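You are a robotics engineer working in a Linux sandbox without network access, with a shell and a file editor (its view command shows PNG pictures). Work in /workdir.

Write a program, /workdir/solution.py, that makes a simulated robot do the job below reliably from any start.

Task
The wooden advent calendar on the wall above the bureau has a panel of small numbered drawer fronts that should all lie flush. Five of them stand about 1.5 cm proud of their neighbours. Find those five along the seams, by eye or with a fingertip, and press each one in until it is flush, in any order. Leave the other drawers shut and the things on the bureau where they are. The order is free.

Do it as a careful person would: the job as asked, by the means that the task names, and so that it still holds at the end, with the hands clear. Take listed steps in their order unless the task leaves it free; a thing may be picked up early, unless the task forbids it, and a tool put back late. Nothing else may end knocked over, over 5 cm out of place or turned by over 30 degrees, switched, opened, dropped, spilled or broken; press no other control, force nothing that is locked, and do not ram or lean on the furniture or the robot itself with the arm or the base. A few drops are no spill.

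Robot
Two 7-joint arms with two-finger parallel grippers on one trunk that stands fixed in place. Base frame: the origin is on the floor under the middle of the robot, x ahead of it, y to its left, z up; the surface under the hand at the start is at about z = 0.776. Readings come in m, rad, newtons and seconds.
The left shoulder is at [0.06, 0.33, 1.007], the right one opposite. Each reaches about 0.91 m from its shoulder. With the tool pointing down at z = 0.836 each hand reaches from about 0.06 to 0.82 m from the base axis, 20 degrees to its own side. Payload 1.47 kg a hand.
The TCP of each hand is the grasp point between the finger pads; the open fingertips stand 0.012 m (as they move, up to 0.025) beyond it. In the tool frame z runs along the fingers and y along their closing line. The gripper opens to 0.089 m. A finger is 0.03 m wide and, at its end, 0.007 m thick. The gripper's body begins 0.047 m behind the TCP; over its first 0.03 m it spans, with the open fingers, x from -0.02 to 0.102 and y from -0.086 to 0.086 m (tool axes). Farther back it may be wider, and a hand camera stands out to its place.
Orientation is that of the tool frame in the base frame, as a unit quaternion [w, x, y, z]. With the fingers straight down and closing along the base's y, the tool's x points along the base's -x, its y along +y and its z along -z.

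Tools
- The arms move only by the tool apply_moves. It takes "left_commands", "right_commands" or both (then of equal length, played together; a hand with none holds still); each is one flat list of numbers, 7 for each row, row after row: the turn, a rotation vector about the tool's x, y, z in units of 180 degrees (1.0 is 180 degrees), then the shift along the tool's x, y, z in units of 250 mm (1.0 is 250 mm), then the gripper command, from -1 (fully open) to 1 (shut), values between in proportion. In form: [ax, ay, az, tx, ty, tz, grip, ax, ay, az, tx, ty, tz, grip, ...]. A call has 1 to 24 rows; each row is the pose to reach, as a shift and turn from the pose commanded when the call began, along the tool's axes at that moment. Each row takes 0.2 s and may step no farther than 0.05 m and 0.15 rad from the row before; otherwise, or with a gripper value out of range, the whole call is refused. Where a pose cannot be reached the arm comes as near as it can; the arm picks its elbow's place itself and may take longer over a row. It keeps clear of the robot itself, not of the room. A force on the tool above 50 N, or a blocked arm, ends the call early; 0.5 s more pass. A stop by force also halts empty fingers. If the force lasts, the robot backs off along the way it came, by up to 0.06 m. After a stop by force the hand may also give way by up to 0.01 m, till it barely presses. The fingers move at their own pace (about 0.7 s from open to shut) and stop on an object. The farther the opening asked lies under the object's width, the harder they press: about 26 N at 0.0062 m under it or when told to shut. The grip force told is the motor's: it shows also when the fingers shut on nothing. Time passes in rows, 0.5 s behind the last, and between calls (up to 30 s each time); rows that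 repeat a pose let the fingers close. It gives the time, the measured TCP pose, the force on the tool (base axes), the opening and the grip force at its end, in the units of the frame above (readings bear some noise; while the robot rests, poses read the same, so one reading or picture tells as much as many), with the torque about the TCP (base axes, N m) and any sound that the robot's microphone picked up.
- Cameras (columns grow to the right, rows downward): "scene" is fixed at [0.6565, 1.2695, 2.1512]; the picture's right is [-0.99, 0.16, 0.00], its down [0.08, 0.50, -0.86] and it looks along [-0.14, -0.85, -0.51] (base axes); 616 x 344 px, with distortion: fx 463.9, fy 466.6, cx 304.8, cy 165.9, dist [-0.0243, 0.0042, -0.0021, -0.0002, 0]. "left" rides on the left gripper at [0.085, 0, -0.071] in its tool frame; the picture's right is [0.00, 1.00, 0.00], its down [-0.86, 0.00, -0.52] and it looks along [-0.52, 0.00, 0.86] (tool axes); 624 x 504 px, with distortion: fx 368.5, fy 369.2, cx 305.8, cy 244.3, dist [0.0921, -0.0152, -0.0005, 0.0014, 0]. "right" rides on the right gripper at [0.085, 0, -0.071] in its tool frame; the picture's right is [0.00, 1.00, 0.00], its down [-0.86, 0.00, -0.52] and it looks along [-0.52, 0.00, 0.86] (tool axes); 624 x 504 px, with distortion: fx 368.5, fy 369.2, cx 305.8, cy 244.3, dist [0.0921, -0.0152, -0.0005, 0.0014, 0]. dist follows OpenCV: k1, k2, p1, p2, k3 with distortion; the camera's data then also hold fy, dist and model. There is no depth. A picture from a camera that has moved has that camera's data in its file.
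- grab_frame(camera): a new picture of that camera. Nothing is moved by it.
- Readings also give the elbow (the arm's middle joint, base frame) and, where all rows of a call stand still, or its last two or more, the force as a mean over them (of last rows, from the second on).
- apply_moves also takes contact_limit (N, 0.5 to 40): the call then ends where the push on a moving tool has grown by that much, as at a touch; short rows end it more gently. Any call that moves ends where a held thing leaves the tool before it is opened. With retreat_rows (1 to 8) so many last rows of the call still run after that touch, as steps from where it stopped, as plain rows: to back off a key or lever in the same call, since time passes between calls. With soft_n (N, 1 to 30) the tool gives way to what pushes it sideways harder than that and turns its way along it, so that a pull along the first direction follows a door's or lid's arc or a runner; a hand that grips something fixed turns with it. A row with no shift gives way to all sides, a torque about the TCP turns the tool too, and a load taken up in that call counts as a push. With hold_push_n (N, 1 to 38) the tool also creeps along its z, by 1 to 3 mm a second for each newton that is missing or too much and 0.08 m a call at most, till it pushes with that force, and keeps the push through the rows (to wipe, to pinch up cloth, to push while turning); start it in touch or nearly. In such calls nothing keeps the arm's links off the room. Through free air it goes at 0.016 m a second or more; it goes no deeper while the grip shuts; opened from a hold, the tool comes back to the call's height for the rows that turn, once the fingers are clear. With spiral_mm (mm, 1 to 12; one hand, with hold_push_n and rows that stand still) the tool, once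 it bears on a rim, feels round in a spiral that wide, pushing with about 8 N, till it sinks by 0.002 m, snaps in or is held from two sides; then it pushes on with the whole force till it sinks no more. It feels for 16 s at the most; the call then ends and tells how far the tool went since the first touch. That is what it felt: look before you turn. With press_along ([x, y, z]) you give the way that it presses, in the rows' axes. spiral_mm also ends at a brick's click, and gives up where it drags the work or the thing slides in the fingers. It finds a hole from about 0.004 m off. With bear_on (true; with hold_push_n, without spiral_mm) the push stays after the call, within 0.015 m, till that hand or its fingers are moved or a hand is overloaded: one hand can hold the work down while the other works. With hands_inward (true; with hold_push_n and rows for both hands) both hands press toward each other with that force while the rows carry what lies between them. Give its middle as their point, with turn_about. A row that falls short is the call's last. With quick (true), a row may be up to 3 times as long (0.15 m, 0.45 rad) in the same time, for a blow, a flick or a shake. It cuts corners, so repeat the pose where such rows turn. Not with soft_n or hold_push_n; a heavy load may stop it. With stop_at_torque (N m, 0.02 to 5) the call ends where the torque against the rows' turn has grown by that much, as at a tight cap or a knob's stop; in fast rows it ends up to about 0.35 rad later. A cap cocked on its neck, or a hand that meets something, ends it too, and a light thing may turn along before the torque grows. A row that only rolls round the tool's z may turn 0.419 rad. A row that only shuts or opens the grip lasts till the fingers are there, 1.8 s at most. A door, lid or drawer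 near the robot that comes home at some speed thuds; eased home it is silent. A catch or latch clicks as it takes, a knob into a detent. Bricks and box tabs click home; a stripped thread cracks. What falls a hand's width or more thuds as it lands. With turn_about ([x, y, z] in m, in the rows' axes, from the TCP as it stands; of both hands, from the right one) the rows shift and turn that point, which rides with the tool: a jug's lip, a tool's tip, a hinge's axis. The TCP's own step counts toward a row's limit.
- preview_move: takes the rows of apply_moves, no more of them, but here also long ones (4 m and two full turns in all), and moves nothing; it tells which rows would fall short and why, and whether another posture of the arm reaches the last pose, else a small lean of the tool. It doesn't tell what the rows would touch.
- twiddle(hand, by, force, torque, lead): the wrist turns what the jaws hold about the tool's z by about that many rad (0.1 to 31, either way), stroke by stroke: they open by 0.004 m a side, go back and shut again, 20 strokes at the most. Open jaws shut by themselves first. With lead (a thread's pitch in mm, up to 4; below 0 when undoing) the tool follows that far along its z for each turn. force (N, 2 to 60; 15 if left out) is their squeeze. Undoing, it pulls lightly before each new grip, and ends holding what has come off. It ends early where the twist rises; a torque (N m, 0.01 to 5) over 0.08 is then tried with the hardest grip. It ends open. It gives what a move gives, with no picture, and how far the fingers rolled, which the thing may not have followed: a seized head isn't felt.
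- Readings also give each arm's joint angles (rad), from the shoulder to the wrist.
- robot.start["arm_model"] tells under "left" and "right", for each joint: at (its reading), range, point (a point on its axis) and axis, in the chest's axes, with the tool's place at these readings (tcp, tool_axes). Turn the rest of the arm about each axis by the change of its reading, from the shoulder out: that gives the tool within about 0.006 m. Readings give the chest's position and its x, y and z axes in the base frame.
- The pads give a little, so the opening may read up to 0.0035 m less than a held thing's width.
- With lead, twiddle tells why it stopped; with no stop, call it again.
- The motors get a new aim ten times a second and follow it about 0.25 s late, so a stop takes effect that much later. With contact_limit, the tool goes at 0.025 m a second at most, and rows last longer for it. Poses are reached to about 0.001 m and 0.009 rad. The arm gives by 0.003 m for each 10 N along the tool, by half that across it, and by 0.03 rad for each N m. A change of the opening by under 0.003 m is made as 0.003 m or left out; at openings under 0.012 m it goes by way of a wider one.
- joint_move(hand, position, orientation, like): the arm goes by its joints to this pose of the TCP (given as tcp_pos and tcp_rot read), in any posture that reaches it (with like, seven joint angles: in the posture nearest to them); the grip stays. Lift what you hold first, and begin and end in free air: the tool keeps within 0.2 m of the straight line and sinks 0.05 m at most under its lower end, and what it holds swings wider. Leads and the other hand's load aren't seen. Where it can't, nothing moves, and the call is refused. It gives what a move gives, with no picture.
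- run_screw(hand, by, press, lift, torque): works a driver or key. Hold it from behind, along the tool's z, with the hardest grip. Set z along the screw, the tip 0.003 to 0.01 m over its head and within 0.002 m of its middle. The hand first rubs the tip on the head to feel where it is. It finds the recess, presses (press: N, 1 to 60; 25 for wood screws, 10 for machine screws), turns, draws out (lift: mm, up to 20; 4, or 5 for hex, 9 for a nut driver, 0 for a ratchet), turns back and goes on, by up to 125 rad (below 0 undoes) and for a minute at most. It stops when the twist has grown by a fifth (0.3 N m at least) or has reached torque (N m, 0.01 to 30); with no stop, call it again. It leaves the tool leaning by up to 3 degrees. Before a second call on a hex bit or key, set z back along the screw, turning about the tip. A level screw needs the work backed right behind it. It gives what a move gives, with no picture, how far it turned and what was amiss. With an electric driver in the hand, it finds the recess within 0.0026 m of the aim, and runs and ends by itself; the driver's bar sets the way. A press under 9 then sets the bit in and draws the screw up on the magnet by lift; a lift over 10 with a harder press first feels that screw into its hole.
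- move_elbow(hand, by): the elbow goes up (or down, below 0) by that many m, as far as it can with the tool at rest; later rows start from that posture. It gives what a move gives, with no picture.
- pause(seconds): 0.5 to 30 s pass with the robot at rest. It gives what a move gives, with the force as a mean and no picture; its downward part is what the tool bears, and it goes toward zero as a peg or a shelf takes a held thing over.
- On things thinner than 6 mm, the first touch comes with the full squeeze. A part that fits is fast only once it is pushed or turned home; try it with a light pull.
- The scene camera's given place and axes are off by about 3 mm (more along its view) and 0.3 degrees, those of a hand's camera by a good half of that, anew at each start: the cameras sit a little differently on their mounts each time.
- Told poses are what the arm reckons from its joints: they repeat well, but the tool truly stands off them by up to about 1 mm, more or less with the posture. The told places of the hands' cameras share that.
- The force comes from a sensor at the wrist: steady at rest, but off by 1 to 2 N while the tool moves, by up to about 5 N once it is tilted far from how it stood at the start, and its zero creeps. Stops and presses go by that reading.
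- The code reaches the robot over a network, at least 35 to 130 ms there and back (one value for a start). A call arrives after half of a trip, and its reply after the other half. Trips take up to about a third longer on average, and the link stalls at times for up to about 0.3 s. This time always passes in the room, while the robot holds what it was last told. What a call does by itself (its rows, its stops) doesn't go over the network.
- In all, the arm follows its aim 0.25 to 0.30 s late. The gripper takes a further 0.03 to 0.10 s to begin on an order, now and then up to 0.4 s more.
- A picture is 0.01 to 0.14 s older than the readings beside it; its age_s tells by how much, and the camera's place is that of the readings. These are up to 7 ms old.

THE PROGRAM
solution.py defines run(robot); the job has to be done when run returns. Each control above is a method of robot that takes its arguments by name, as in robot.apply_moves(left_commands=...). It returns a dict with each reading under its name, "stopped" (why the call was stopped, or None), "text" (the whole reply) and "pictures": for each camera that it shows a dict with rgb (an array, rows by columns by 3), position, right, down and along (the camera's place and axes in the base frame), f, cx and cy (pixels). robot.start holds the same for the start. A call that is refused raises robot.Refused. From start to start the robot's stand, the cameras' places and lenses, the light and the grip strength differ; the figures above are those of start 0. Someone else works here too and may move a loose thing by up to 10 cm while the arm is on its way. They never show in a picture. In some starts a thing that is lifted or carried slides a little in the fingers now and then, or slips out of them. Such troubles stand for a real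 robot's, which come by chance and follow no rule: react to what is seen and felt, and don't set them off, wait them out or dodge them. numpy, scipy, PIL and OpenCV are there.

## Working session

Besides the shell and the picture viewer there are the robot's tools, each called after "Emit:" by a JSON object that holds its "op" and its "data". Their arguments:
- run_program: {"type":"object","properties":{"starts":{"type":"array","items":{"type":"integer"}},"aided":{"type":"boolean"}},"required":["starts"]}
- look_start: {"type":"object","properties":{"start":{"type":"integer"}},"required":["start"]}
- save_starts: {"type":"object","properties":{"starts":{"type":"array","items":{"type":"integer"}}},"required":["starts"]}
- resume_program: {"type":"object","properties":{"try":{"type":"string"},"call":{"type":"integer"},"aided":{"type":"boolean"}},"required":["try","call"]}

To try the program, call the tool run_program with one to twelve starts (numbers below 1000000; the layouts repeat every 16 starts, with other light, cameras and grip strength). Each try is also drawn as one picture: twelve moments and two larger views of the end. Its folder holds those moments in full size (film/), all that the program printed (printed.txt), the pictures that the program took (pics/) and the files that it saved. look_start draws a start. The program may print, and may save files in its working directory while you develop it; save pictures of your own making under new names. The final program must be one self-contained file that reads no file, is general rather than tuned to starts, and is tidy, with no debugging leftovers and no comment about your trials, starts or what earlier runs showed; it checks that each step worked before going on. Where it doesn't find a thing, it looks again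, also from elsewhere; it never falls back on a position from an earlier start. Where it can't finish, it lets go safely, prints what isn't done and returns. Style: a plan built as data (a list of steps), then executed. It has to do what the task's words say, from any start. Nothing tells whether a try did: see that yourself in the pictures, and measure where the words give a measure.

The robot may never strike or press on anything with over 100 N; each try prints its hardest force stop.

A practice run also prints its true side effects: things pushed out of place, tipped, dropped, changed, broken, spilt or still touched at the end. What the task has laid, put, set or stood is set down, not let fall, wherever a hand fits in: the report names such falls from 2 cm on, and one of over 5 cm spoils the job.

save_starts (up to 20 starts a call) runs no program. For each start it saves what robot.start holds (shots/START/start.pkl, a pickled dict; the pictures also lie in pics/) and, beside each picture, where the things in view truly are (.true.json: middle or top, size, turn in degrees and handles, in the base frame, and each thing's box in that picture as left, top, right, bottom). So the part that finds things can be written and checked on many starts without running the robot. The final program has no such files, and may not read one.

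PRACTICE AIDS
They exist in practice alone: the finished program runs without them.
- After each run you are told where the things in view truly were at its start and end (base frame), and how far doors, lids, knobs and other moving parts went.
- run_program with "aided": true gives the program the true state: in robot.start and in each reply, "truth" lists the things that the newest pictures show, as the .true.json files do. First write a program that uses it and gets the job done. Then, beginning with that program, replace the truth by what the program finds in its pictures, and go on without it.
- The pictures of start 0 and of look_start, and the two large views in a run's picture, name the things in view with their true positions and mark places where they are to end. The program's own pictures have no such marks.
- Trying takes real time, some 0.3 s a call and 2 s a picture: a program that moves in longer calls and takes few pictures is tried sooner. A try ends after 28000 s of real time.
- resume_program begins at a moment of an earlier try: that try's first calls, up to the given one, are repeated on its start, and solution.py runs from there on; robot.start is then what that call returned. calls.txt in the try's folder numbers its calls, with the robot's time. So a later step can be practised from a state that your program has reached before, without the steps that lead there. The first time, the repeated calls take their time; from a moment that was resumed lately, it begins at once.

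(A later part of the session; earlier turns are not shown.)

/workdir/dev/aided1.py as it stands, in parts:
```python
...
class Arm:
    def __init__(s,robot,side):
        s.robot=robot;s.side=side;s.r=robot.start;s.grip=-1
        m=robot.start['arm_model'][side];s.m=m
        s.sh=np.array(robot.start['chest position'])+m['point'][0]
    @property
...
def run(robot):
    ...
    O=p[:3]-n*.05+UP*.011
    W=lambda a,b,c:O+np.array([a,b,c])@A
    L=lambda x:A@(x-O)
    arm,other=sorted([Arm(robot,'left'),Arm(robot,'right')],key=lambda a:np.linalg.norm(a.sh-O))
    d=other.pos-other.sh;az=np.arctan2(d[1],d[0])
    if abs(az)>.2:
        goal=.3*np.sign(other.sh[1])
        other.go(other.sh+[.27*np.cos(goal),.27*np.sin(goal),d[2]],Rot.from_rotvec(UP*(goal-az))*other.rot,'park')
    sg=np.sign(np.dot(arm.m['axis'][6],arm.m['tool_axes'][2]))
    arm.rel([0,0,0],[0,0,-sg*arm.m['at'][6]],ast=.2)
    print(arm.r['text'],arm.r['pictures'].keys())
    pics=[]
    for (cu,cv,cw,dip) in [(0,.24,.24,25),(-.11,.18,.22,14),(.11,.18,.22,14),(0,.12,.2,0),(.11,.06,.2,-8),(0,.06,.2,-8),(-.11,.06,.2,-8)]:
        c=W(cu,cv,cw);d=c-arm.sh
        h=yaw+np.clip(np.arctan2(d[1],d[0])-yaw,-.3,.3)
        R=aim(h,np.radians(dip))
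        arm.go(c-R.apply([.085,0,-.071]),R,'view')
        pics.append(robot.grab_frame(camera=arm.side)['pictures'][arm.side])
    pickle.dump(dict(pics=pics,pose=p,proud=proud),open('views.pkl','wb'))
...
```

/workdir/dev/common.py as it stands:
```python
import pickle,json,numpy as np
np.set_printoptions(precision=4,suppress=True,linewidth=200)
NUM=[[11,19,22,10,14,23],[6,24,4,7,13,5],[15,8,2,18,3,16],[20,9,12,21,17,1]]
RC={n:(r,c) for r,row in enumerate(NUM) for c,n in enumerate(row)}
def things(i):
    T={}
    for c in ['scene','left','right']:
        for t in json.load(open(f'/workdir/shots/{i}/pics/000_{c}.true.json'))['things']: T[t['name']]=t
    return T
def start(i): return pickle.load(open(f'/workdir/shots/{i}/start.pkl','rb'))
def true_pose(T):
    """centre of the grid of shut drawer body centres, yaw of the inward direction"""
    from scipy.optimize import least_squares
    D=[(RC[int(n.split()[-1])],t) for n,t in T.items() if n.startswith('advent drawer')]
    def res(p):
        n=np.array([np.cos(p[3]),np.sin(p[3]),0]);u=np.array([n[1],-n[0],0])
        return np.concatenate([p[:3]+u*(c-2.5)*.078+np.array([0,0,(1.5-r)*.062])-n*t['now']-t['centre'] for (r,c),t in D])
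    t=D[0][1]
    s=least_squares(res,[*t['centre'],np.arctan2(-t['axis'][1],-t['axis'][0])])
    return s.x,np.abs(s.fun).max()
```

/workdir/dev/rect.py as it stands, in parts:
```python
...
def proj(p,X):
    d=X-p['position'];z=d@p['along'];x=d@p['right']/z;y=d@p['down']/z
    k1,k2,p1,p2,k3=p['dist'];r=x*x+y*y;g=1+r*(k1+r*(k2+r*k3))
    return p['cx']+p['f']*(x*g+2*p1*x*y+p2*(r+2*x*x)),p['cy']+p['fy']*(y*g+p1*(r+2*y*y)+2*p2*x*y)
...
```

```bash
cd /workdir; cp solution.py dev/aided2.py; cat > solution.py <<'EOF'
"""Press the proud drawers of the advent calendar flush.

The panel is found by its pattern of green fronts. One hand's camera then views it
from several places, and the parallax of each number tells how far that front stands
out. Each proud front is eased in with the shut fingertips, just above its knob, and
the panel is measured again.

Panel frame: u to the right, v up, w out of the wall, from the middle of the flush fronts.
"""
from dataclasses import dataclass
from itertools import combinations, permutations

import cv2
import numpy as np
from scipy.ndimage import map_coordinates
from scipy.optimize import least_squares, minimize
from scipy.spatial.transform import Rotation

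UP = np.array([0.0, 0.0, 1.0])

# The calendar (m).
ROWS, COLUMNS = 4, 6
PITCH = np.array([0.078, 0.062])
CELLS = [(row, column) for row in range(ROWS) for column in range(COLUMNS)]
MIDDLES = np.array([(c - (COLUMNS - 1) / 2, (ROWS - 1) / 2 - r) for r, c in CELLS]) * PITCH
GREEN = np.array([(c - r) % 3 == 0 for r, c in CELLS])
PROUD_COUNT = 5
PROUD_FROM = 0.006          # a front that stands out farther than this needs pressing
FLUSH_WITHIN = 0.0025       # a pressed front has to end this near its neighbours

# The hand (tool axes, m).
CAMERA = np.array([0.085, 0.0, -0.071])
FINGERTIP = np.array([0.0, 0.0, 0.025])     # middle of the shut fingers' end
FINGERTIP_HALF = np.array([0.013, 0.007])
OPEN, SHUT = -1.0, 1.0
REACH = 1.0
MAX_ROWS = 24

# Views: the u looked at, the camera's v and w, and the tool's dip below level (degrees).
FAR_VIEWS = [(-0.08, 0.24, 0.28, 18), (0.08, 0.24, 0.28, 18)]
NEAR_VIEWS = [(0.12, 0.10, 0.21, -9), (0.0, 0.10, 0.21, -9), (-0.12, 0.10, 0.21, -9),
              (-0.12, 0.01, 0.19, -6), (0.0, 0.01, 0.19, -6), (0.12, 0.01, 0.19, -6)]
STAGING_VIEW = (0.0, 0.12, 0.23, -6)
PATTERN_MATCH = 0.55        # least correlation that counts as the panel
NUMBER_MATCH = 0.5          # least correlation that counts as the same number in two views

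# Pressing.
PRESS_ABOVE = 0.022         # over a front's middle: between its knob and the one above
PRESS_DIP = -6              # tipped up, so that only the fingers' lower edge touches
PRESS_LEAN = 0.25           # largest sideways angle to the drawers' way (rad)
STANDOFF = 0.075            # clear of all knobs
HOME_WITHIN = 0.005         # how well touch and sight agree on the flush plane
PUSHES = (8, 18, 38)        # N; a harder push is used only where the lighter one fails


class Unfinished(Exception):
    """A step that could not be done."""


# ---------------------------------------------------------------- geometry

def level(angle):
    """The level unit vector(s) of that heading."""
    return np.stack([np.cos(angle), np.sin(angle), np.zeros_like(angle)], axis=-1)


def heading_of(vector):
    return np.arctan2(vector[..., 1], vector[..., 0])


def wrapped(angle):
    return (angle + np.pi) % (2 * np.pi) - np.pi


def pointing(heading, dip_degrees):
    """Tool orientation with the fingers along the heading and the camera on top."""
    dip = np.radians(dip_degrees)
    z = np.cos(dip) * level(heading) - np.sin(dip) * UP
    y = level(heading - np.pi / 2)
    return Rotation.from_matrix(np.column_stack([np.cross(y, z), y, z]))


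@dataclass
class Panel:
    middle: np.ndarray
    heading: float          # of the way into the wall

    @property
    def axes(self):
        return np.array([level(self.heading - np.pi / 2), UP, -level(self.heading)])

    def to_base(self, points):
        """Base frame places of (u, v) or (u, v, w) points."""
        points = np.asarray(points)
        return self.middle + points @ self.axes[:points.shape[-1]]

    def height_of(self, place):
        return float((place - self.middle) @ self.axes[2])


def name_of(cell):
    row, column = CELLS[cell]
    return f"row {row + 1} column {column + 1}"


# ---------------------------------------------------------------- pictures

def project(picture, places):
    """Columns and rows of base frame places, and whether the picture shows them."""
    offset = places - picture["position"]
    depth = np.maximum(offset @ picture["along"], 1e-3)
    x = np.clip(offset @ picture["right"] / depth, -1.4, 1.4)
    y = np.clip(offset @ picture["down"] / depth, -1.4, 1.4)
    k1, k2, p1, p2, k3 = picture["dist"]
    r2 = x * x + y * y
    gain = 1 + r2 * (k1 + r2 * (k2 + r2 * k3))
    column = picture["cx"] + picture["f"] * (x * gain + 2 * p1 * x * y + p2 * (r2 + 2 * x * x))
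    row = picture["cy"] + picture["fy"] * (y * gain + 2 * p2 * x * y + p1 * (r2 + 2 * y * y))
    height, width = picture["light"].shape
    shown = (column >= 0) & (column <= width - 1) & (row >= 0) & (row <= height - 1)
    if picture["on_hand"]:
        behind_open_finger = (y > 0.13) & (np.abs(x) > 0.35) & (np.abs(x) < 0.43 + 0.75 * y)
        shown &= ~behind_open_finger
    return column, row, shown


def rays(picture, pixels):
    lens = np.array([[picture["f"], 0, picture["cx"]], [0, picture["fy"], picture["cy"]], [0, 0, 1]])
    flat = cv2.undistortPoints(pixels.reshape(-1, 1, 2), lens, picture["dist"]).reshape(-1, 2)
    return flat @ np.array([picture["right"], picture["down"]]) + picture["along"]


def prepared(reply, camera):
    """That camera's picture, with the layers that the search works on."""
    picture = dict(reply["pictures"][camera], on_hand=camera != "scene")
    picture.setdefault("fy", picture["f"])
    picture["dist"] = np.asarray(picture.get("dist", np.zeros(5)), float)
    rgb = cv2.GaussianBlur(np.asarray(picture["rgb"], np.float32), (0, 0), 0.8)
    red, green, blue = np.log(rgb + 10).transpose(2, 0, 1)
    picture["light"] = rgb.mean(axis=2)
    picture["tint"] = green - red
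    bright = picture["light"] >= np.median(picture["light"])
    picture["green"] = np.minimum(*[green - other - np.clip(np.median((green - other)[bright]), -0.2, 0.2)
                                    for other in (red, blue)])
    return picture


def sample(layer, column, row):
    return map_coordinates(layer, [row, column], order=1, mode="nearest")


def correlation(a, b, weight):
    """Weighted normalised correlation along the last axis."""
    total = weight.sum(axis=-1, keepdims=True) + 1e-9
    a = a - (a * weight).sum(axis=-1, keepdims=True) / total
    b = b - (b * weight).sum(axis=-1, keepdims=True) / total
    spread = (a * a * weight).sum(axis=-1) * (b * b * weight).sum(axis=-1)
    return (a * b * weight).sum(axis=-1) / np.sqrt(spread + 1e-9)


# ---------------------------------------------------------------- finding the panel

def pattern(on_front, on_seam=()):
    """Rows of (u, v, tint, light): the panel's look at these places about each front."""
    spots = []
    for middle, green in zip(MIDDLES, GREEN):
        spots += [(*(middle + at), float(green), 0.35 if green else 1.0) for at in on_front]
        spots += [(*(middle + at), -0.7, 0.2) for at in on_seam]
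    return np.array(spots)


ROUGH_PATTERN = pattern([(-0.02, 0.0), (0.02, 0.0)])
FINE_PATTERN = pattern(
    [(u, v) for u in (-0.031, -0.022, -0.012, 0.012, 0.022, 0.031) for v in np.linspace(-0.022, 0.022, 5)
     if abs(u) > 0.02 or v < 0],
    [PITCH * at for side in (-0.5, 0.5) for along in (-0.3, 0.3) for at in ((side, along), (along, side))])


def pattern_match(picture, poses, spots):
    """For poses (x, y, z, heading): how like the pattern the picture is, and the share in view."""
    poses = np.atleast_2d(poses)
    across = level(poses[:, 3] - np.pi / 2)
    places = poses[:, None, :3] + spots[:, :1] * across[:, None] + spots[:, 1:2] * UP
    column, row, shown = project(picture, places)
    tint = correlation(sample(picture["tint"], column, row), spots[:, 2], shown)
    light = correlation(sample(picture["light"], column, row), spots[:, 3], shown)
    return 0.6 * tint + 0.4 * light, shown.mean(axis=1)


def green_patches(picture, most=40):
    """Middles (pixels) of the larger green patches."""
    found = []
    for threshold in (0.45, 0.3, 0.15):
        mask = cv2.morphologyEx(np.uint8(picture["green"] > threshold), cv2.MORPH_OPEN, np.ones((3, 3)))
        _, _, stats, middles = cv2.connectedComponentsWithStats(mask, connectivity=4)
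        for area, middle in zip(stats[1:, cv2.CC_STAT_AREA], middles[1:]):
            if all(np.linalg.norm(middle - other) > 0.2 * np.sqrt(area) for _, other in found):
                found.append((area, middle))
    found.sort(key=lambda patch: -patch[0])
    return np.array([middle for _, middle in found[:most]])


def candidate_poses(picture):
    """Every upright pose that lays two green fronts on two green patches of the picture."""
    patches = green_patches(picture)
    if len(patches) < 2:
        return np.empty((0, 4))
    sights = rays(picture, patches)
    first, second = (sights[index] for index in np.triu_indices(len(sights), 1))
    poses = []
    with np.errstate(all="ignore"):
        for one, other in permutations(MIDDLES[GREEN], 2):
            du, dv = other - one
            if abs(du) < 1.5 * PITCH[0]:
                continue
            # With the first front at a given range, the level step to the second is range * slope + start.
            slope = (second * first[:, 2:] / second[:, 2:] - first)[:, :2]
            start = (second * dv / second[:, 2:])[:, :2]
            a, b, c = (slope ** 2).sum(1), (slope * start).sum(1), (start ** 2).sum(1) - du ** 2
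            for sign in (-1, 1):
                distance = ((-b + sign * np.sqrt(b * b - a * c)) / a)[:, None]
                across = heading_of((distance * slope + start) / du)
                middle = picture["position"] + distance * first - one[0] * level(across) - one[1] * UP
                poses.append(np.column_stack([middle, across + np.pi / 2])[distance[:, 0] > 0.1])
    poses = np.concatenate(poses)
    return poses[np.isfinite(poses).all(axis=1)]


def fit_pattern(pictures, pose, moves):
    """The best matching pose near this one, changed only by multiples of the given moves."""
    shares = [pattern_match(picture, pose, FINE_PATTERN)[1][0] for picture in pictures]

    def mismatch(amounts):
        return -sum(share * pattern_match(picture, pose + amounts @ moves, FINE_PATTERN)[0][0]
                    for picture, share in zip(pictures, shares))

    simplex = np.vstack([np.zeros(len(moves)), np.eye(len(moves))])
    best = minimize(mismatch, simplex[0], method="Nelder-Mead",
                    options=dict(initial_simplex=simplex, xatol=0.02, fatol=1e-4, maxfev=300))
    return pose + best.x @ moves


def find_panel(pictures, shoulders):
    """The likeliest panel that faces a shoulder within its reach, and how well it matches."""
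    def quality(poses, spots):
        matches = [pattern_match(picture, poses, spots) for picture in pictures]
        return np.mean([match * np.sqrt(share) for match, share in matches], axis=0)

    def faces(poses, place, least):
        return ((poses[:, :3] - place) * level(poses[:, 3])).sum(axis=1) > least

    poses = np.concatenate([candidate_poses(picture) for picture in pictures])
    workable = np.any([faces(poses, shoulder, 0.25) & (np.linalg.norm(poses[:, :3] - shoulder, axis=1) < REACH)
                       for shoulder in shoulders], axis=0)
    poses = poses[workable & faces(poses, pictures[0]["position"], 0.1)]
    if not len(poses):
        return None, 0.0
    poses = poses[np.argsort(-quality(poses, ROUGH_PATTERN))[:200]]
    fitted = []
    for pose in poses[np.argsort(-quality(poses, FINE_PATTERN))[:8]]:
        sight = pose[:3] - pictures[0]["position"]
        shifts = [0.03 * sight, 0.006 * level(heading_of(sight) + np.pi / 2), 0.006 * UP]
        fitted.append(fit_pattern(pictures, pose, np.array([[*s, 0] for s in shifts] + [[0, 0, 0, 0.04]])))
    scores = quality(np.array(fitted), FINE_PATTERN)
    best = fitted[np.argmax(scores)]
    return Panel(best[:3], best[3]), scores.max()


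# ---------------------------------------------------------------- measuring the fronts

def front_height(pictures, panel, cell):
    """The w at which this front's number looks alike in all views, or NaN if none does."""
    step = 0.001
    heights = np.arange(-0.015, 0.032, step)
    w, v, u = np.meshgrid(heights, np.linspace(0.001, 0.024, 18), np.linspace(-0.021, 0.021, 30), indexing="ij")
    patch = np.stack([u + MIDDLES[cell, 0], v + MIDDLES[cell, 1], w], axis=-1)
    places = panel.to_base(patch.reshape(len(heights), -1, 3))
    views = []
    for picture in pictures:
        column, row, shown = project(picture, places)
        if shown.mean() > 0.8:
            views.append((sample(picture["light"], column, row), shown))
    if len(views) < 2:
        return np.nan
    curves = np.array([correlation(a, b, shown_a & shown_b)
                       for (a, shown_a), (b, shown_b) in combinations(views, 2)])
    # Pairs in which a knob or a neighbour hides the number agree badly and count for little.
    curve = np.average(curves, axis=0, weights=np.maximum(curves.max(axis=1), 0.01) ** 8)
    peak = int(np.argmax(curve))
    if curve[peak] < NUMBER_MATCH or peak in (0, len(heights) - 1):
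        return np.nan
    before, top, after = curve[peak - 1:peak + 2]
    return heights[peak] + step * (after - before) / (2 * (2 * top - before - after))


def measure_fronts(pictures, panel):
    """The panel, corrected to the plane of the flush fronts, and how far each front stands out of it."""
    heights = np.array([front_height(pictures, panel, cell) for cell in range(len(CELLS))])
    known = np.isfinite(heights)
    if known.mean() < 0.6:
        return panel, np.full(len(CELLS), np.nan)
    basis = np.column_stack([np.ones(len(CELLS)), MIDDLES])
    plane = least_squares(lambda p: basis[known] @ p - heights[known], [np.nanmedian(heights), 0, 0],
                          loss="cauchy", f_scale=0.001).x
    pose = np.array([*panel.to_base([0, 0, plane[0]]), panel.heading - np.arctan(plane[1])])
    pose = fit_pattern(pictures, pose, np.array([[*(0.002 * axis), 0] for axis in panel.axes[:2]]))
    return Panel(pose[:3], pose[3]), heights - basis @ plane


# ---------------------------------------------------------------- the arms

class Arm:
    """One arm, with its latest readings."""

    def __init__(self, robot, side):
        self.robot, self.side = robot, side
        self.reply = robot.start
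        self.grip = OPEN
        self.model = robot.start["arm_model"][side]
        self.shoulder = (np.array(robot.start["chest position"])
                         + np.array(self.model["point"][0]) @ np.array(robot.start["chest axes"]))
        self.outward = np.sign(self.shoulder[1])

    @property
    def position(self):
        return np.array(self.reply[f"{self.side}_tcp_pos"])

    @property
    def rotation(self):
        return Rotation.from_quat(np.roll(self.reply[f"{self.side}_tcp_rot"], -1))

    def look(self):
        return prepared(self.robot.grab_frame(camera=self.side), self.side)

    def shift(self, by, turn=(0.0, 0.0, 0.0), step=0.025, **options):
        """Shift (base axes) and turn (tool axes) in even rows; tells whether a touch ended it."""
        by, turn = np.asarray(by, float), np.asarray(turn, float)
        count = int(max(1, np.ceil(np.linalg.norm(by) / step), np.ceil(np.linalg.norm(turn) / 0.12)))
        for done in range(0, count, MAX_ROWS):
            each = np.concatenate([turn / np.pi, self.rotation.inv().apply(by) / 0.25]) / count
            rows = [[*(each * k), self.grip] for k in range(1, min(MAX_ROWS, count - done) + 1)]
            self.reply = self.robot.apply_moves(**{f"{self.side}_commands": np.ravel(rows).tolist()}, **options)
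            if self.reply["stopped"]:
                return True
        return False

    def move_to(self, position, rotation, within=0.02):
        """Go straight to a pose through free air; tells whether the hand got there."""
        for _ in range(2):
            if self.shift(position - self.position, (self.rotation.inv() * rotation).as_rotvec()):
                raise Unfinished(f"the {self.side} arm was stopped on its way: {self.reply['stopped']}")
            if (np.linalg.norm(position - self.position) < within
                    and (self.rotation.inv() * rotation).magnitude() < 10 * within):
                return True
        return False

    def swing_to(self, heading):
        """Swing the hand round its own shoulder, drawn in."""
        turn = Rotation.from_rotvec(UP * wrapped(heading - heading_of(self.position - self.shoulder)))
        place = self.shoulder + 0.27 * level(heading) + UP * (self.position - self.shoulder)[2]
        return self.move_to(place, turn * self.rotation)

    def centre_wrist(self):
        """Roll the last joint to the middle of its range, which brings the camera to the outside."""
        sense = np.sign(np.dot(self.model["axis"][6], self.model["tool_axes"][2]))
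        if self.shift(np.zeros(3), (0, 0, -sense * self.reply[f"{self.side}_joint angles"][6])):
            raise Unfinished(f"the {self.side} wrist could not be rolled: {self.reply['stopped']}")

    def take_posture(self, position, rotation):
        """Go to a pose with the elbow up and the wrist untwisted, far from all joint limits."""
        swing = heading_of(position - self.shoulder) * self.model["axis"][0][2]
        try:
            self.reply = self.robot.joint_move(
                hand=self.side, position=position.tolist(), orientation=np.roll(rotation.as_quat(), 1).tolist(),
                like=[float(swing), -0.5, 0.0, 2.5, 0.0, -0.7, 0.0])
        except self.robot.Refused:
            return self.move_to(position, rotation)
        return not self.reply["stopped"]


# ---------------------------------------------------------------- the job

class Job:
    """What is known so far, and the steps. A step may return further steps, which are done next."""

    def __init__(self, robot):
        self.robot = robot
        self.arms = [Arm(robot, "left"), Arm(robot, "right")]
        self.arm = None         # the one that works
        self.panel = None
        self.pictures = []      # taken since a drawer was last touched
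        self.pressed = set()
        self.proud = None       # fronts not yet seen or felt to be flush

    def recognise(self, pictures):
        panel, match = find_panel(pictures, [arm.shoulder for arm in self.arms])
        if match >= PATTERN_MATCH:
            self.panel = panel
        return match >= PATTERN_MATCH

    def facing(self, place, lean, dip):
        """Tool orientation into the panel, leaning by at most so much toward the way the arm comes."""
        wanted = wrapped(heading_of(place - self.arm.shoulder) - self.panel.heading)
        angle = np.clip(wanted, -lean, lean)
        return pointing(self.panel.heading + angle, dip), angle

    def view_pose(self, view):
        u, v, w, dip = view
        rotation, lean = self.facing(self.panel.to_base([u, v]), 0.35, dip)
        return self.panel.to_base([u + w * np.tan(lean), v, w]) - rotation.apply(CAMERA), rotation

    def tip_height(self):
        """The w of the shut fingers' foremost corner."""
        corner = np.abs(self.arm.rotation.inv().apply(self.panel.axes[2])[:2]) @ FINGERTIP_HALF
        return self.panel.height_of(self.arm.position + self.arm.rotation.apply(FINGERTIP)) - corner

    def tip_to(self, height, **options):
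        """Move along the drawers' way to that w; tells whether a touch ended it."""
        return self.arm.shift((height - self.tip_height()) * self.panel.axes[2], **options)

    def find_calendar(self):
        """Find the panel in the scene picture, else with the arms aside, else with the hands' cameras."""
        if self.recognise([prepared(self.robot.start, "scene")]):
            return
        for arm in self.arms:
            self.put_aside(arm)
        if self.recognise([prepared(self.robot.grab_frame(camera="scene"), "scene")]):
            return
        for angle in (-0.3, 0.3, 0.9, 1.5):
            for arm in self.arms:
                heading = angle * arm.outward
                if arm.rotation.apply([0, 0, 1])[2] < -0.9:
                    arm.swing_to(heading)
                    arm.centre_wrist()
                arm.move_to(arm.shoulder + 0.29 * level(heading) + 0.3 * UP, pointing(heading, 20))
                if self.recognise([arm.look()]):
                    return
        raise Unfinished("the calendar was not found")

    def put_aside(self, arm):
        """Take a hand that hangs before the trunk over to its own side."""
        if heading_of(arm.position - arm.shoulder) * arm.outward < -0.15 and not arm.swing_to(0.0):
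            raise Unfinished(f"the {arm.side} hand could not be put aside")

    def choose_hand(self):
        self.arm, idle = sorted(self.arms, key=lambda arm: np.linalg.norm(arm.shoulder - self.panel.middle))
        self.put_aside(idle)
        self.arm.centre_wrist()

    def look_from(self, view):
        """A picture tells its own place, so it serves even if the hand fell short."""
        self.arm.grip = OPEN
        self.arm.move_to(*self.view_pose(view))
        self.pictures.append(self.arm.look())

    def locate_panel(self):
        """Fix the panel's place from well away, before the hand goes near it."""
        for farther in (0.0, 0.03, 0.06):
            self.pictures = []
            for u, v, w, dip in FAR_VIEWS:
                self.look_from((u, v + farther, w + farther, dip))
            if self.recognise(self.pictures):
                return
        raise Unfinished("the hand's camera does not see the calendar")

    def come_near(self):
        if not self.arm.take_posture(*self.view_pose(STAGING_VIEW)):
            raise Unfinished("the hand could not be brought before the calendar")

    def judge(self, pushes, second_look=False):
        """Measure all fronts, and plan the presses that are needed with a check behind them."""
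        self.panel, heights = measure_fronts(self.pictures, self.panel)
        proud = [cell for cell, height in enumerate(heights)
                 if height > (FLUSH_WITHIN if cell in self.pressed else PROUD_FROM)]
        unseen = np.flatnonzero(np.isnan(heights))
        count = len(self.pressed.union(proud))
        if (len(unseen) or count != PROUD_COUNT) and not second_look:
            views = [(u * 0.8, v + 0.04, w + 0.02, dip + 3) for u, v, w, dip in NEAR_VIEWS]
            return [("come_near",), *[("look_from", view) for view in views], ("judge", pushes, True)]
        self.proud = proud
        for cell in sorted(self.pressed.union(proud)):
            print(f"{name_of(cell)} stands out by {1000 * heights[cell]:.1f} mm")
        if proud and pushes:
            # From the top down, so that no proud knob is beside the camera.
            return [("come_near",), *[("press", cell, heights[cell], pushes) for cell in proud],
                    *[("look_from", view) for view in reversed(FAR_VIEWS + NEAR_VIEWS)], ("judge", pushes[1:])]
        if proud:
            raise Unfinished("pressing did not bring every drawer in")
        if count < PROUD_COUNT:
            raise Unfinished(f"only {count} of the {PROUD_COUNT} proud drawers were found")
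        if self.pressed.intersection(unseen):
            raise Unfinished("not every pressed drawer could be checked by eye")
        return []

    def press(self, cell, height, pushes):
        """Ease one front in until it meets its stop. One that fails is left to the next round."""
        place = self.panel.to_base([*(MIDDLES[cell] + (0, PRESS_ABOVE)), STANDOFF])
        rotation, _ = self.facing(place, PRESS_LEAN, PRESS_DIP)
        self.arm.grip = SHUT
        self.pictures = []
        if not self.arm.move_to(place - rotation.apply(FINGERTIP), rotation, within=0.003):
            print(f"{name_of(cell)}: out of reach")
            return
        if self.arm.reply[f"{self.arm.side}_gripper_width"] > 0.005:
            self.arm.reply = self.robot.pause(seconds=1.0)
        if self.tip_to(height + 0.006, step=0.005, contact_limit=6):
            print(f"{name_of(cell)}: touched something on the way to the front")
        else:
            self.pressed.add(cell)
            if any(self.push_home(force) for force in pushes):
                self.proud.remove(cell)
                print(f"{name_of(cell)}: pressed to its stop, felt at {1000 * self.tip_height():.1f} mm")
            else:
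                print(f"{name_of(cell)}: no stop felt at the flush plane")
        self.tip_to(STANDOFF)

    def push_home(self, force):
        """Push with at most that force, slowly toward the end; tells whether the stop was felt."""
        if self.tip_height() > HOME_WITHIN and self.tip_to(HOME_WITHIN, step=0.0012, contact_limit=force):
            return False
        give = 0.0004 * force
        touched = self.tip_to(-HOME_WITHIN - give, step=0.0004, contact_limit=force)
        return touched and self.tip_height() < HOME_WITHIN

    def stand_clear(self):
        if self.arm is not None and self.tip_height() < 0.15:
            self.tip_to(0.15)


def run(robot):
    job = Job(robot)
    plan = [("find_calendar",),
            ("choose_hand",),
            ("locate_panel",),
            ("come_near",),
            *[("look_from", view) for view in NEAR_VIEWS],
            ("judge", PUSHES)]
    try:
        while plan:
            step, *arguments = plan.pop(0)
            plan[:0] = getattr(job, step)(*arguments) or []
        print(f"Done: {len(job.pressed)} drawers pressed flush.")
    except (Unfinished, robot.Refused) as trouble:
        left = "all five" if job.proud is None else ", ".join(map(name_of, job.proud)) or "none known"
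        print(f"Not done: {trouble}. Still proud: {left}.")
    job.stand_clear()
EOF
cat > dev/t_find.py <<'EOF'
from common import *
import sys,os,time;sys.path.insert(0,'..')
import solution as S
def truth(p): return S.Panel(p[:3]-S.level(p[3])*.045+S.UP*.0125,p[3])
if __name__=='__main__':
  out=[]
  for i in sorted(int(s) for s in os.listdir('../shots')):
    T=truth(true_pose(things(i))[0]);t=time.time()
    P,m=S.find_panel([S.prepared(start(i),'scene')],[np.array([.06,s*.33,1.007]) for s in (1,-1)])
    e=T.axes@(P.middle-T.middle) if P else np.ones(3)
    out.append((i,m,np.linalg.norm(e),*e,np.degrees(S.wrapped(P.heading-T.heading)) if P else 99,time.time()-t))
  out=np.array(out);np.set_printoptions(precision=3)
  print(len(out));print(out[np.argsort(out[:,1])[:7]]);print(out[np.argsort(-out[:,2])[:5]]);print(np.median(out,0),np.abs(out).max(0))
EOF
cat > dev/t_st.py <<'EOF'
from t_find import *
np.set_printoptions(precision=1)
for i in (0,3,6,8,14,15):
    D=pickle.load(open(f'../runs/005_start{i}/views.pkl','rb'));T=truth(D['pose'])
    pics=[S.prepared({'pictures':{'h':p}},'h') for p in D['pics']]
    t=time.time();P,m=S.find_panel(pics[:1],[np.array([.06,s*.33,1.007]) for s in (1,-1)])
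    E=lambda P:(1000*T.axes@(P.middle-T.middle),round(float(np.degrees(S.wrapped(P.heading-T.heading))),2))
    t1=time.time();P2,h=S.measure_fronts(pics[:1]+pics[3:],P)
    tr=np.array([.015*(rc in D['proud']) for rc in S.CELLS]);e=1000*(h-tr)
    print(i,round(m,2),*E(P),*E(P2),'nan',np.flatnonzero(np.isnan(h)),'maxerr %.1f rms %.2f'%(np.nanmax(abs(e)),np.nanstd(e)),'t %.1f %.1f'%(t1-t,time.time()-t1))
EOF
cd dev; python3 t_find.py; python3 t_st.py
```

```text
56
[[34.     0.539  0.009 -0.006  0.007  0.001 -0.066  0.183]
 [18.     0.557  0.004  0.001  0.002  0.004 -0.064  0.174]
 [39.     0.562  0.009  0.002  0.008 -0.004 -0.28   0.163]
 [17.     0.57   0.004 -0.002  0.003  0.002  0.187  0.178]
 [12.     0.586  0.019  0.012 -0.015 -0.003 -0.554  0.161]
 [ 1.     0.588  0.005  0.001  0.001  0.005  0.374  0.17 ]
 [37.     0.608  0.007 -0.006 -0.001 -0.004  0.107  0.178]]
[[ 0.     0.712  0.033  0.01  -0.001 -0.031  0.12   0.162]
 [61.     0.688  0.026  0.01  -0.012 -0.021  0.201  0.154]
 [44.     0.634  0.021 -0.    -0.011 -0.018 -0.231  0.149]
 [12.     0.586  0.019  0.012 -0.015 -0.003 -0.554  0.161]
 [29.     0.707  0.018  0.007 -0.012 -0.012 -0.198  0.154]]
[27.5    0.68   0.008  0.    -0.002 -0.002 -0.024  0.165] [76.     0.748  0.033  0.018  0.015  0.031  0.579  0.242]
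0 0.82 [-0.4 -5.8 -3.5] 0.73 [-0.8 -0.1  1.1] 0.74 nan [] maxerr 3.1 rms 1.17 t 0.2 0.2
3 0.81 [ 0.7 -2.9 -2.3] -0.07 [1.2 1.6 1.1] -0.03 nan [] maxerr 0.8 rms 0.32 t 0.2 0.2
6 0.81 [-0.2  1.9 -0. ] -0.68 [2.  4.7 2.4] -0.23 nan [] maxerr 2.4 rms 0.70 t 0.2 0.2
8 0.84 [ 0.9  0.8 -2.7] -0.32 [0.9 4.  0.4] -0.15 nan [] maxerr 3.5 rms 1.21 t 0.2 0.2
14 0.84 [1.7 1.2 0.2] 0.21 [0.7 4.  3.5] -0.04 nan [0] maxerr 4.2 rms 1.20 t 0.2 0.2
15 0.85 [-1.9 -1.5 -1.5] 0.09 [-1.6 -0.8  0.6] 0.06 nan [0] maxerr 0.8 rms 0.38 t 0.2 0.2
```

```bash
cd /workdir/dev; cat > t_ba.py <<'EOF'
from t_find import *
from solution import *
np.set_printoptions(precision=1)
def tracks(pictures,panel,cell,height):
    """sightings of the number's middle: (picture index, direction in camera axes)"""
    step,slack=0.0007,7
    v,u=np.mgrid[-16-slack:17+slack,-30-slack:31+slack]*step
    mid=np.array([*(MIDDLES[cell]+(0,.012)),height])
    places=panel.to_base(mid+np.stack([u,v,0*u],-1))
    V={}
    for k,p in enumerate(pictures):
        c,r,s=project(p,places)
        if s[slack:-slack,slack:-slack].mean()>.97: V[k]=sample(p['light'],c,r)
    if len(V)<2: return []
    M={(a,b):cv2.matchTemplate(V[b],V[a][slack:-slack,slack:-slack],cv2.TM_CCOEFF_NORMED) for a in V for b in V}
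    ref=max(V,key=lambda a:sum(M[a,b].max() for b in V))
    out=[]
    for k in V:
        m=M[ref,k];r,c=np.unravel_index(m.argmax(),m.shape)
        if m[r,c]<.8 or min(r,c)==0 or max(r,c)==2*slack: continue
        f=lambda a:(a[2]-a[0])/(2*(2*a[1]-a[0]-a[2]))
        out.append((k,cell,panel.to_base(mid+step*np.array([c-slack+f(m[r,c-1:c+2]),r-slack+f(m[r-1:r+2,c]),0]))))
    return out if len(out)>1 else []
for i in (0,3,6,8,14,15):
    D=pickle.load(open(f'../runs/005_start{i}/views.pkl','rb'));T=truth(D['pose'])
    pics=[S.prepared({'pictures':{'h':p}},'h') for p in D['pics']];pics=pics[:1]+pics[3:]
    P,m=S.find_panel(pics[:1],[np.array([.06,s*.33,1.007]) for s in (1,-1)])
    P,h=S.measure_fronts(pics,P)
    tr=np.array([.015*(rc in D['proud']) for rc in S.CELLS])
    if i in(8,14): print((1000*(h-tr)).reshape(4,6))
    H=np.nan_to_num([front_height(pics,P,c) for c in range(24)])
    O=[o for c in range(24) for o in tracks(pics,P,c,H[c])]
    K=np.array([o[0] for o in O]);C=np.array([o[1] for o in O]);X=np.array([o[2] for o in O])
    R=np.array([[p['right'],p['down'],p['along']] for p in pics])[K];E=np.array([p['position'] for p in pics])[K]
    seen=np.einsum('nij,nj->ni',R,X-E);seen=seen[:,:2]/seen[:,2:]
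    n=len(pics)
    def res(x):
        pan=Panel(P.to_base([0,0,x[0]]),P.heading+x[1]);mount=x[2:8];num=x[8:10];per=x[10:10+6*n].reshape(n,6);cells=x[10+6*n:].reshape(24,3)
        Y=pan.to_base(cells+np.c_[MIDDLES+(0,.012)+num,np.zeros(24)])[C]
        e=mount+per[K];c=np.einsum('nij,nj->ni',R,Y-E)-e[:,:3];c=c-np.cross(e[:,3:],c)
        return np.r_[((c[:,:2]/c[:,2:]-seen)/.0007).ravel(),mount/np.repeat([.002,.003],3),(per/np.repeat([.0003,.0007],3)).ravel(),cells[:,:2].ravel()/.002,cells[:,2]/np.where(np.nan_to_num(h)<.007,.003,1)]
    t=time.time();s=least_squares(res,np.zeros(10+6*n+72),x_scale=.001);x=s.x
    hh=x[10+6*n:].reshape(24,3)[:,2];e=1000*(hh-tr)
    print(i,len(O),'px rms %.2f'%(np.std(s.fun[:2*len(O)])*.0007*368),'mount',1000*x[2:8],'w %.1f yaw %.2f'%(1000*T.height_of(P.to_base([0,0,x[0]])),np.degrees(wrapped(P.heading+x[1]-T.heading))),'max %.2f rms %.2f'%(abs(e).max(),e.std()),'untracked',set(range(24))-set(C),'per',1000*x[10:10+6*n].reshape(n,6).std(0),round(time.time()-t,1))
EOF
python3 t_ba.py
```

```text
0 70 px rms 0.05 mount [ 0.4  1.1 -3.1  0.6 -1.8  5.1] w 3.1 yaw 0.31 max 0.46 rms 0.19 untracked set() per [0.2 0.2 0.1 0.2 0.2 0.1] 0.2
3 70 px rms 0.04 mount [-0.8 -1.2 -0.5 -0.7  0.6 -1.5] w 0.9 yaw 0.04 max 0.28 rms 0.11 untracked {5} per [0.1 0.1 0.1 0.1 0.1 0.1] 0.2
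6 70 px rms 0.06 mount [ 0.   0.7  1.4 -1.2  0.4 -3.9] w 1.9 yaw -0.19 max 0.34 rms 0.14 untracked {5} per [0.1 0.1 0.2 0.1 0.2 0.3] 0.2
[[ 0.1  1.1  0.2  0.9  0.6 -1. ]
 [-0.2  0.2  0.4 -0.3  0.1 -2.2]
 [-1.2 -0.3  0.8  1.5  0.3 -2.4]
 [-1.2  0.8  0.3  1.4  0.4 -3.5]]
8 69 px rms 0.06 mount [-0.7 -0.1  1.3 -3.8  1.2  1.9] w 0.2 yaw -0.27 max 0.30 rms 0.18 untracked {0} per [0.2 0.1 0.1 0.2 0.2 0.2] 0.2
[[ nan  0.4 -0.3  0.3  0.1 -3.2]
 [-0.1  0.   0.1  0.1  0.2 -4.2]
 [-0.4  0.1  0.5  0.3  0.3 -0.1]
 [-0.4  0.   0.2  0.1 -0.  -2.7]]
14 73 px rms 0.04 mount [-0.  -0.2  2.2 -0.4 -0.8  0.6] w 1.9 yaw 0.08 max 0.48 rms 0.18 untracked {0} per [0.1 0.1 0.  0.2 0.1 0.2] 0.1
15 75 px rms 0.05 mount [ 0.1 -1.7  0.2  1.2 -0.5 -0.4] w -0.8 yaw 0.06 max 0.45 rms 0.17 untracked {0} per [0.1 0.1 0.1 0.1 0.2 0.2] 0.1
```

```bash
cd /workdir; python3 - <<'EOF'
s=open('solution.py').read()
a=s.index("def front_height(");b=s.index("# ---------------------------------------------------------------- the arms")
s=s[:a]+'''def number_patch(step, margin=0):
    """A grid of (u, v, 0) offsets that covers a front's number, and so many steps more all round."""
    across, up = np.round(NUMBER_HALF / step).astype(int) + margin
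    v, u = np.mgrid[-up:up + 1, -across:across + 1] * step
    return np.stack([u, v, np.zeros_like(u)], axis=-1)


def rough_height(pictures, panel, cell):
    """The w at which this front's number looks most alike in all views, or NaN if there is none."""
    heights = np.arange(-0.015, 0.032, 0.001)
    patch = panel.to_base(number_patch(0.0014).reshape(-1, 3) + (*NUMBERS[cell], 0))
    places = patch + heights[:, None, None] * panel.axes[2]
    views = []
    for picture in pictures:
        column, row, shown = project(picture, places)
        if shown.mean() > 0.8:
            views.append((sample(picture["light"], column, row), shown))
    if len(views) < 2:
        return np.nan
    curves = np.array([correlation(a, b, shown_a & shown_b)
                       for (a, shown_a), (b, shown_b) in combinations(views, 2)])
    # Pairs in which a knob or a neighbour hides the number agree badly and count for little.
    curve = np.average(curves, axis=0, weights=np.maximum(curves.max(axis=1), 0.01) ** 4)
    return heights[np.argmax(curve)] if curve.max() > 0.4 else np.nan


def peak_offset(before, top, after):
    return (after - before) / (2 * (2 * top - before - after) + 1e-9)


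def sightings(pictures, panel, cell, height):
    """For each picture that shows this front's number unhidden: its index, and the line of sight."""
    step, slack = 0.0007, 8
    middle = np.array([*NUMBERS[cell], height])
    places = panel.to_base(middle + number_patch(step, slack))
    core = np.s_[slack:-slack, slack:-slack]
    views = {}
    for index, picture in enumerate(pictures):
        column, row, shown = project(picture, places)
        if shown[core].mean() > 0.97:
            views[index] = sample(picture["light"], column, row)
    if len(views) < 2:
        return []
    matches = [{index: cv2.matchTemplate(view, model[core], cv2.TM_CCOEFF_NORMED) for index, view in views.items()}
               for model in views.values()]
    found = []
    for index, match in max(matches, key=lambda each: sum(m.max() for m in each.values())).items():
        row, column = np.unravel_index(match.argmax(), match.shape)
        if match[row, column] > NUMBER_MATCH and 0 < min(row, column) and max(row, column) < 2 * slack:
            shift = np.array([column - slack + peak_offset(*match[row, column - 1:column + 2]),
                              row - slack + peak_offset(*match[row - 1:row + 2, column]), 0])
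            found.append((index, panel.to_base(middle + step * shift) - pictures[index]["position"]))
    slopes = [panel.axes[:2] @ sight / (panel.axes[2] @ sight) for _, sight in found]
    parallax = max((np.linalg.norm(a - b) for a, b in combinations(slopes, 2)), default=0)
    return found if parallax > LEAST_PARALLAX else []


def measure_fronts(pictures, panel):
    """The corrected panel, and how far each front stands out of it (NaN where that was not seen).

    The lines of sight to the numbers are fitted all at once, together with the small
    errors of the camera's mount and of the arm's told poses.
    """
    heights = np.full(len(CELLS), np.nan)
    rough = np.array([rough_height(pictures, panel, cell) for cell in range(len(CELLS))])
    seen = [(cell, *sighting) for cell in np.flatnonzero(np.isfinite(rough))
            for sighting in sightings(pictures, panel, cell, rough[cell])]
    known = np.unique([cell for cell, _, _ in seen])
    if len(known) < 0.6 * len(CELLS):
        return panel, heights
    cells, indices, sights = map(np.array, zip(*seen))
    eyes = np.array([picture["position"] for picture in pictures])
    frames = np.array([[picture[axis] for axis in ("right", "down", "along")] for picture in pictures])
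    sights = np.einsum("nij,nj->ni", frames[indices], sights)
    freedom = np.full((len(CELLS), 3), 0.002)
    freedom[:, 2] = np.where(np.abs(rough - np.nanmedian(rough)) < PROUD_FROM, 0.005, 1.0)

    def unpack(x):
        plane, mount, poses, numbers = np.split(x, np.cumsum([4, 6, 6 * len(pictures)]))
        fitted = Panel(panel.to_base(plane[:3]), panel.heading + plane[3])
        return fitted, mount, poses.reshape(-1, 6), numbers.reshape(-1, 3)

    def misfit(x):
        fitted, mount, poses, numbers = unpack(x)
        places = fitted.to_base(numbers + np.pad(NUMBERS, ((0, 0), (0, 1))))[cells]
        error = mount + poses[indices]
        due = np.einsum("nij,nj->ni", frames[indices], places - eyes[indices]) - error[:, :3]
        due -= np.cross(error[:, 3:], due)
        off = due[:, :2] / due[:, 2:] - sights[:, :2] / sights[:, 2:]
        return np.concatenate([off / SIGHT_ERROR, mount / MOUNT_ERROR, poses / POSE_ERROR, numbers / freedom], axis=None)

    start = np.zeros(10 + 6 * len(pictures) + 3 * len(CELLS))
    fitted, mount, poses, numbers = unpack(least_squares(misfit, start, x_scale=0.001, loss="soft_l1", f_scale=2).x)
    basis = np.column_stack([np.ones(len(known)), MIDDLES[known]])
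    flush = least_squares(lambda plane: numbers[known, 2] - basis @ plane, np.zeros(3), loss="cauchy", f_scale=0.0005)
    heights[known] = flush.fun

    corrected = []
    for picture, frame, error in zip(pictures, frames, mount + poses):
        right, down, along = Rotation.from_rotvec(error[3:]).as_matrix().T @ frame
        corrected.append(dict(picture, position=picture["position"] + error[:3] @ frame,
                              right=right, down=down, along=along))
    pose = fit_pattern(corrected, np.array([*fitted.to_base([0, 0, flush.x[0]]), fitted.heading - flush.x[1]]),
                       np.array([[*(0.002 * axis), 0] for axis in fitted.axes[:2]]))
    return Panel(pose[:3], pose[3]), heights


'''+s[b:]
s=s.replace('''PROUD_COUNT = 5
''','''NUMBERS = MIDDLES + (0.0, 0.012)            # where the numbers are printed
NUMBER_HALF = np.array([0.021, 0.011])
PROUD_COUNT = 5
''').replace('''NUMBER_MATCH = 0.5          # least correlation that counts as the same number in two views
''','''NUMBER_MATCH = 0.8          # least correlation that counts as the same number in two views
LEAST_PARALLAX = 0.2        # difference in slope between two lines of sight that gives a height
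SIGHT_ERROR = 0.0007        # rad
MOUNT_ERROR = np.repeat([0.002, 0.003], 3)  # shift (m) and turn (rad)
POSE_ERROR = np.repeat([0.0003, 0.0007], 3)
''').replace("PATTERN_MATCH = 0.55","PATTERN_MATCH = 0.45").replace("FLUSH_WITHIN = 0.0025 ","FLUSH_WITHIN = 0.0015 ")
open('solution.py','w').write(s)
EOF
cd dev; sed -i 's/\.0125/.0153/' t_find.py; python3 t_st.py
cat > t_neg.py <<'EOF'
from t_find import *
import cv2
# scenes with the calendar blanked out wholly / by half: false matches and partial views
neg=[];half=[]
for i in sorted(int(s) for s in os.listdir('../shots')):
    T=truth(true_pose(things(i))[0])
    for lo,hi in((-.25,.25),(0,.25),(-.25,0),(.1,.25),(-.25,-.1)):
        d=start(i);p=S.prepared(d,'scene')
        c,r,_=S.project(p,T.to_base(np.array([[lo,-.14],[hi,-.14],[hi,.14],[lo,.14]])))
        im=d['pictures']['scene']['rgb'].copy();cv2.fillConvexPoly(im,np.int32(np.c_[c,r]),[float(x) for x in np.percentile(im.reshape(-1,3),85,axis=0)]);d['pictures']['scene']['rgb']=im
        P,m=S.find_panel([S.prepared(d,'scene')],[np.array([.06,s*.33,1.007]) for s in (1,-1)])
        (neg if hi-lo==.5 else half).append((m,np.linalg.norm(P.middle-T.middle) if P else 9))
neg=np.array(neg);half=np.array(half)
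print('blanked: best scores',np.sort(neg[:,0])[-6:]);w=half[:,1]>.06
print('part: wrong',w.sum(),'of',len(w),np.sort(half[w,0])[-10:],'right',np.percentile(half[~w,0],[0,25,50,100]), half[w&(half[:,0]>.45),1])
EOF
python3 t_neg.py
```

```text
0 0.82 [-0.4 -8.6 -3.5] 0.73 [-1.7 -3.9  3.2] 0.32 nan [] maxerr 0.4 rms 0.20 t 0.2 0.7
3 0.81 [ 0.7 -5.7 -2.3] -0.07 [ 1.1 -0.4  0.8] 0.07 nan [5] maxerr 0.3 rms 0.10 t 0.2 0.7
6 0.81 [-0.2 -0.9 -0. ] -0.68 [ 0.  -1.8  1.7] -0.17 nan [5] maxerr 0.3 rms 0.12 t 0.2 0.7
8 0.84 [ 0.9 -2.  -2.7] -0.32 [ 0.3 -2.2  0. ] -0.26 nan [0] maxerr 0.3 rms 0.13 t 0.2 0.7
14 0.84 [ 1.7 -1.6  0.2] 0.21 [0.1 1.3 1.7] 0.1 nan [0] maxerr 0.2 rms 0.12 t 0.2 0.7
15 0.85 [-1.9 -4.3 -1.5] 0.09 [-1.4 -2.2 -0.8] 0.07 nan [0] maxerr 0.2 rms 0.08 t 0.2 0.7
blanked: best scores [0.1984 0.206  0.2127 0.2674 0.2767 0.3107]
part: wrong 68 of 224 [0.4701 0.4718 0.476  0.4768 0.4774 0.4784 0.4833 0.4854 0.4911 0.523 ] right [0.3265 0.4348 0.4825 0.5983] [0.2366 0.2326 0.2344 0.2335 0.241  0.2296 0.2407 0.2393 0.2355 0.2322 0.252  0.2379 0.2288 0.2394 0.2308 0.2282 0.238  0.2352 0.2414 0.2701]
```

```bash
cd /workdir; python3 - <<'EOF'
s=open('solution.py').read()
s=s.replace('''    scores = quality(np.array(fitted), FINE_PATTERN)
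    best = fitted[np.argmax(scores)]
    return Panel(best[:3], best[3]), scores.max()
''','''    best = fitted[np.argmax(quality(np.array(fitted), FINE_PATTERN))]
    # The panel's two halves look alike, so its place is sure only where both of them match.
    left = FINE_PATTERN[:, 0] < 0
    return Panel(best[:3], best[3]), min(quality(best, FINE_PATTERN[half])[0] for half in (left, ~left))
''').replace("PATTERN_MATCH = 0.45","PATTERN_MATCH = 0.4 ")
open('solution.py','w').write(s)
EOF
cd dev; python3 t_find.py | head -4; sed -i 's/>.45/>.4/' t_neg.py; python3 t_neg.py
```

```text
56
[[39.     0.477  0.007  0.002  0.005 -0.004 -0.28   0.154]
 [34.     0.479  0.007 -0.006  0.004  0.001 -0.066  0.172]
 [12.     0.484  0.021  0.012 -0.017 -0.003 -0.554  0.162]
blanked: best scores [0.1637 0.1723 0.1852 0.2313 0.2824 0.2878]
part: wrong 68 of 224 [0.1189 0.119  0.1194 0.1274 0.1309 0.134  0.1463 0.147  0.2271 0.2278] right [-0.066   0.2208  0.2975  0.5034] []
```

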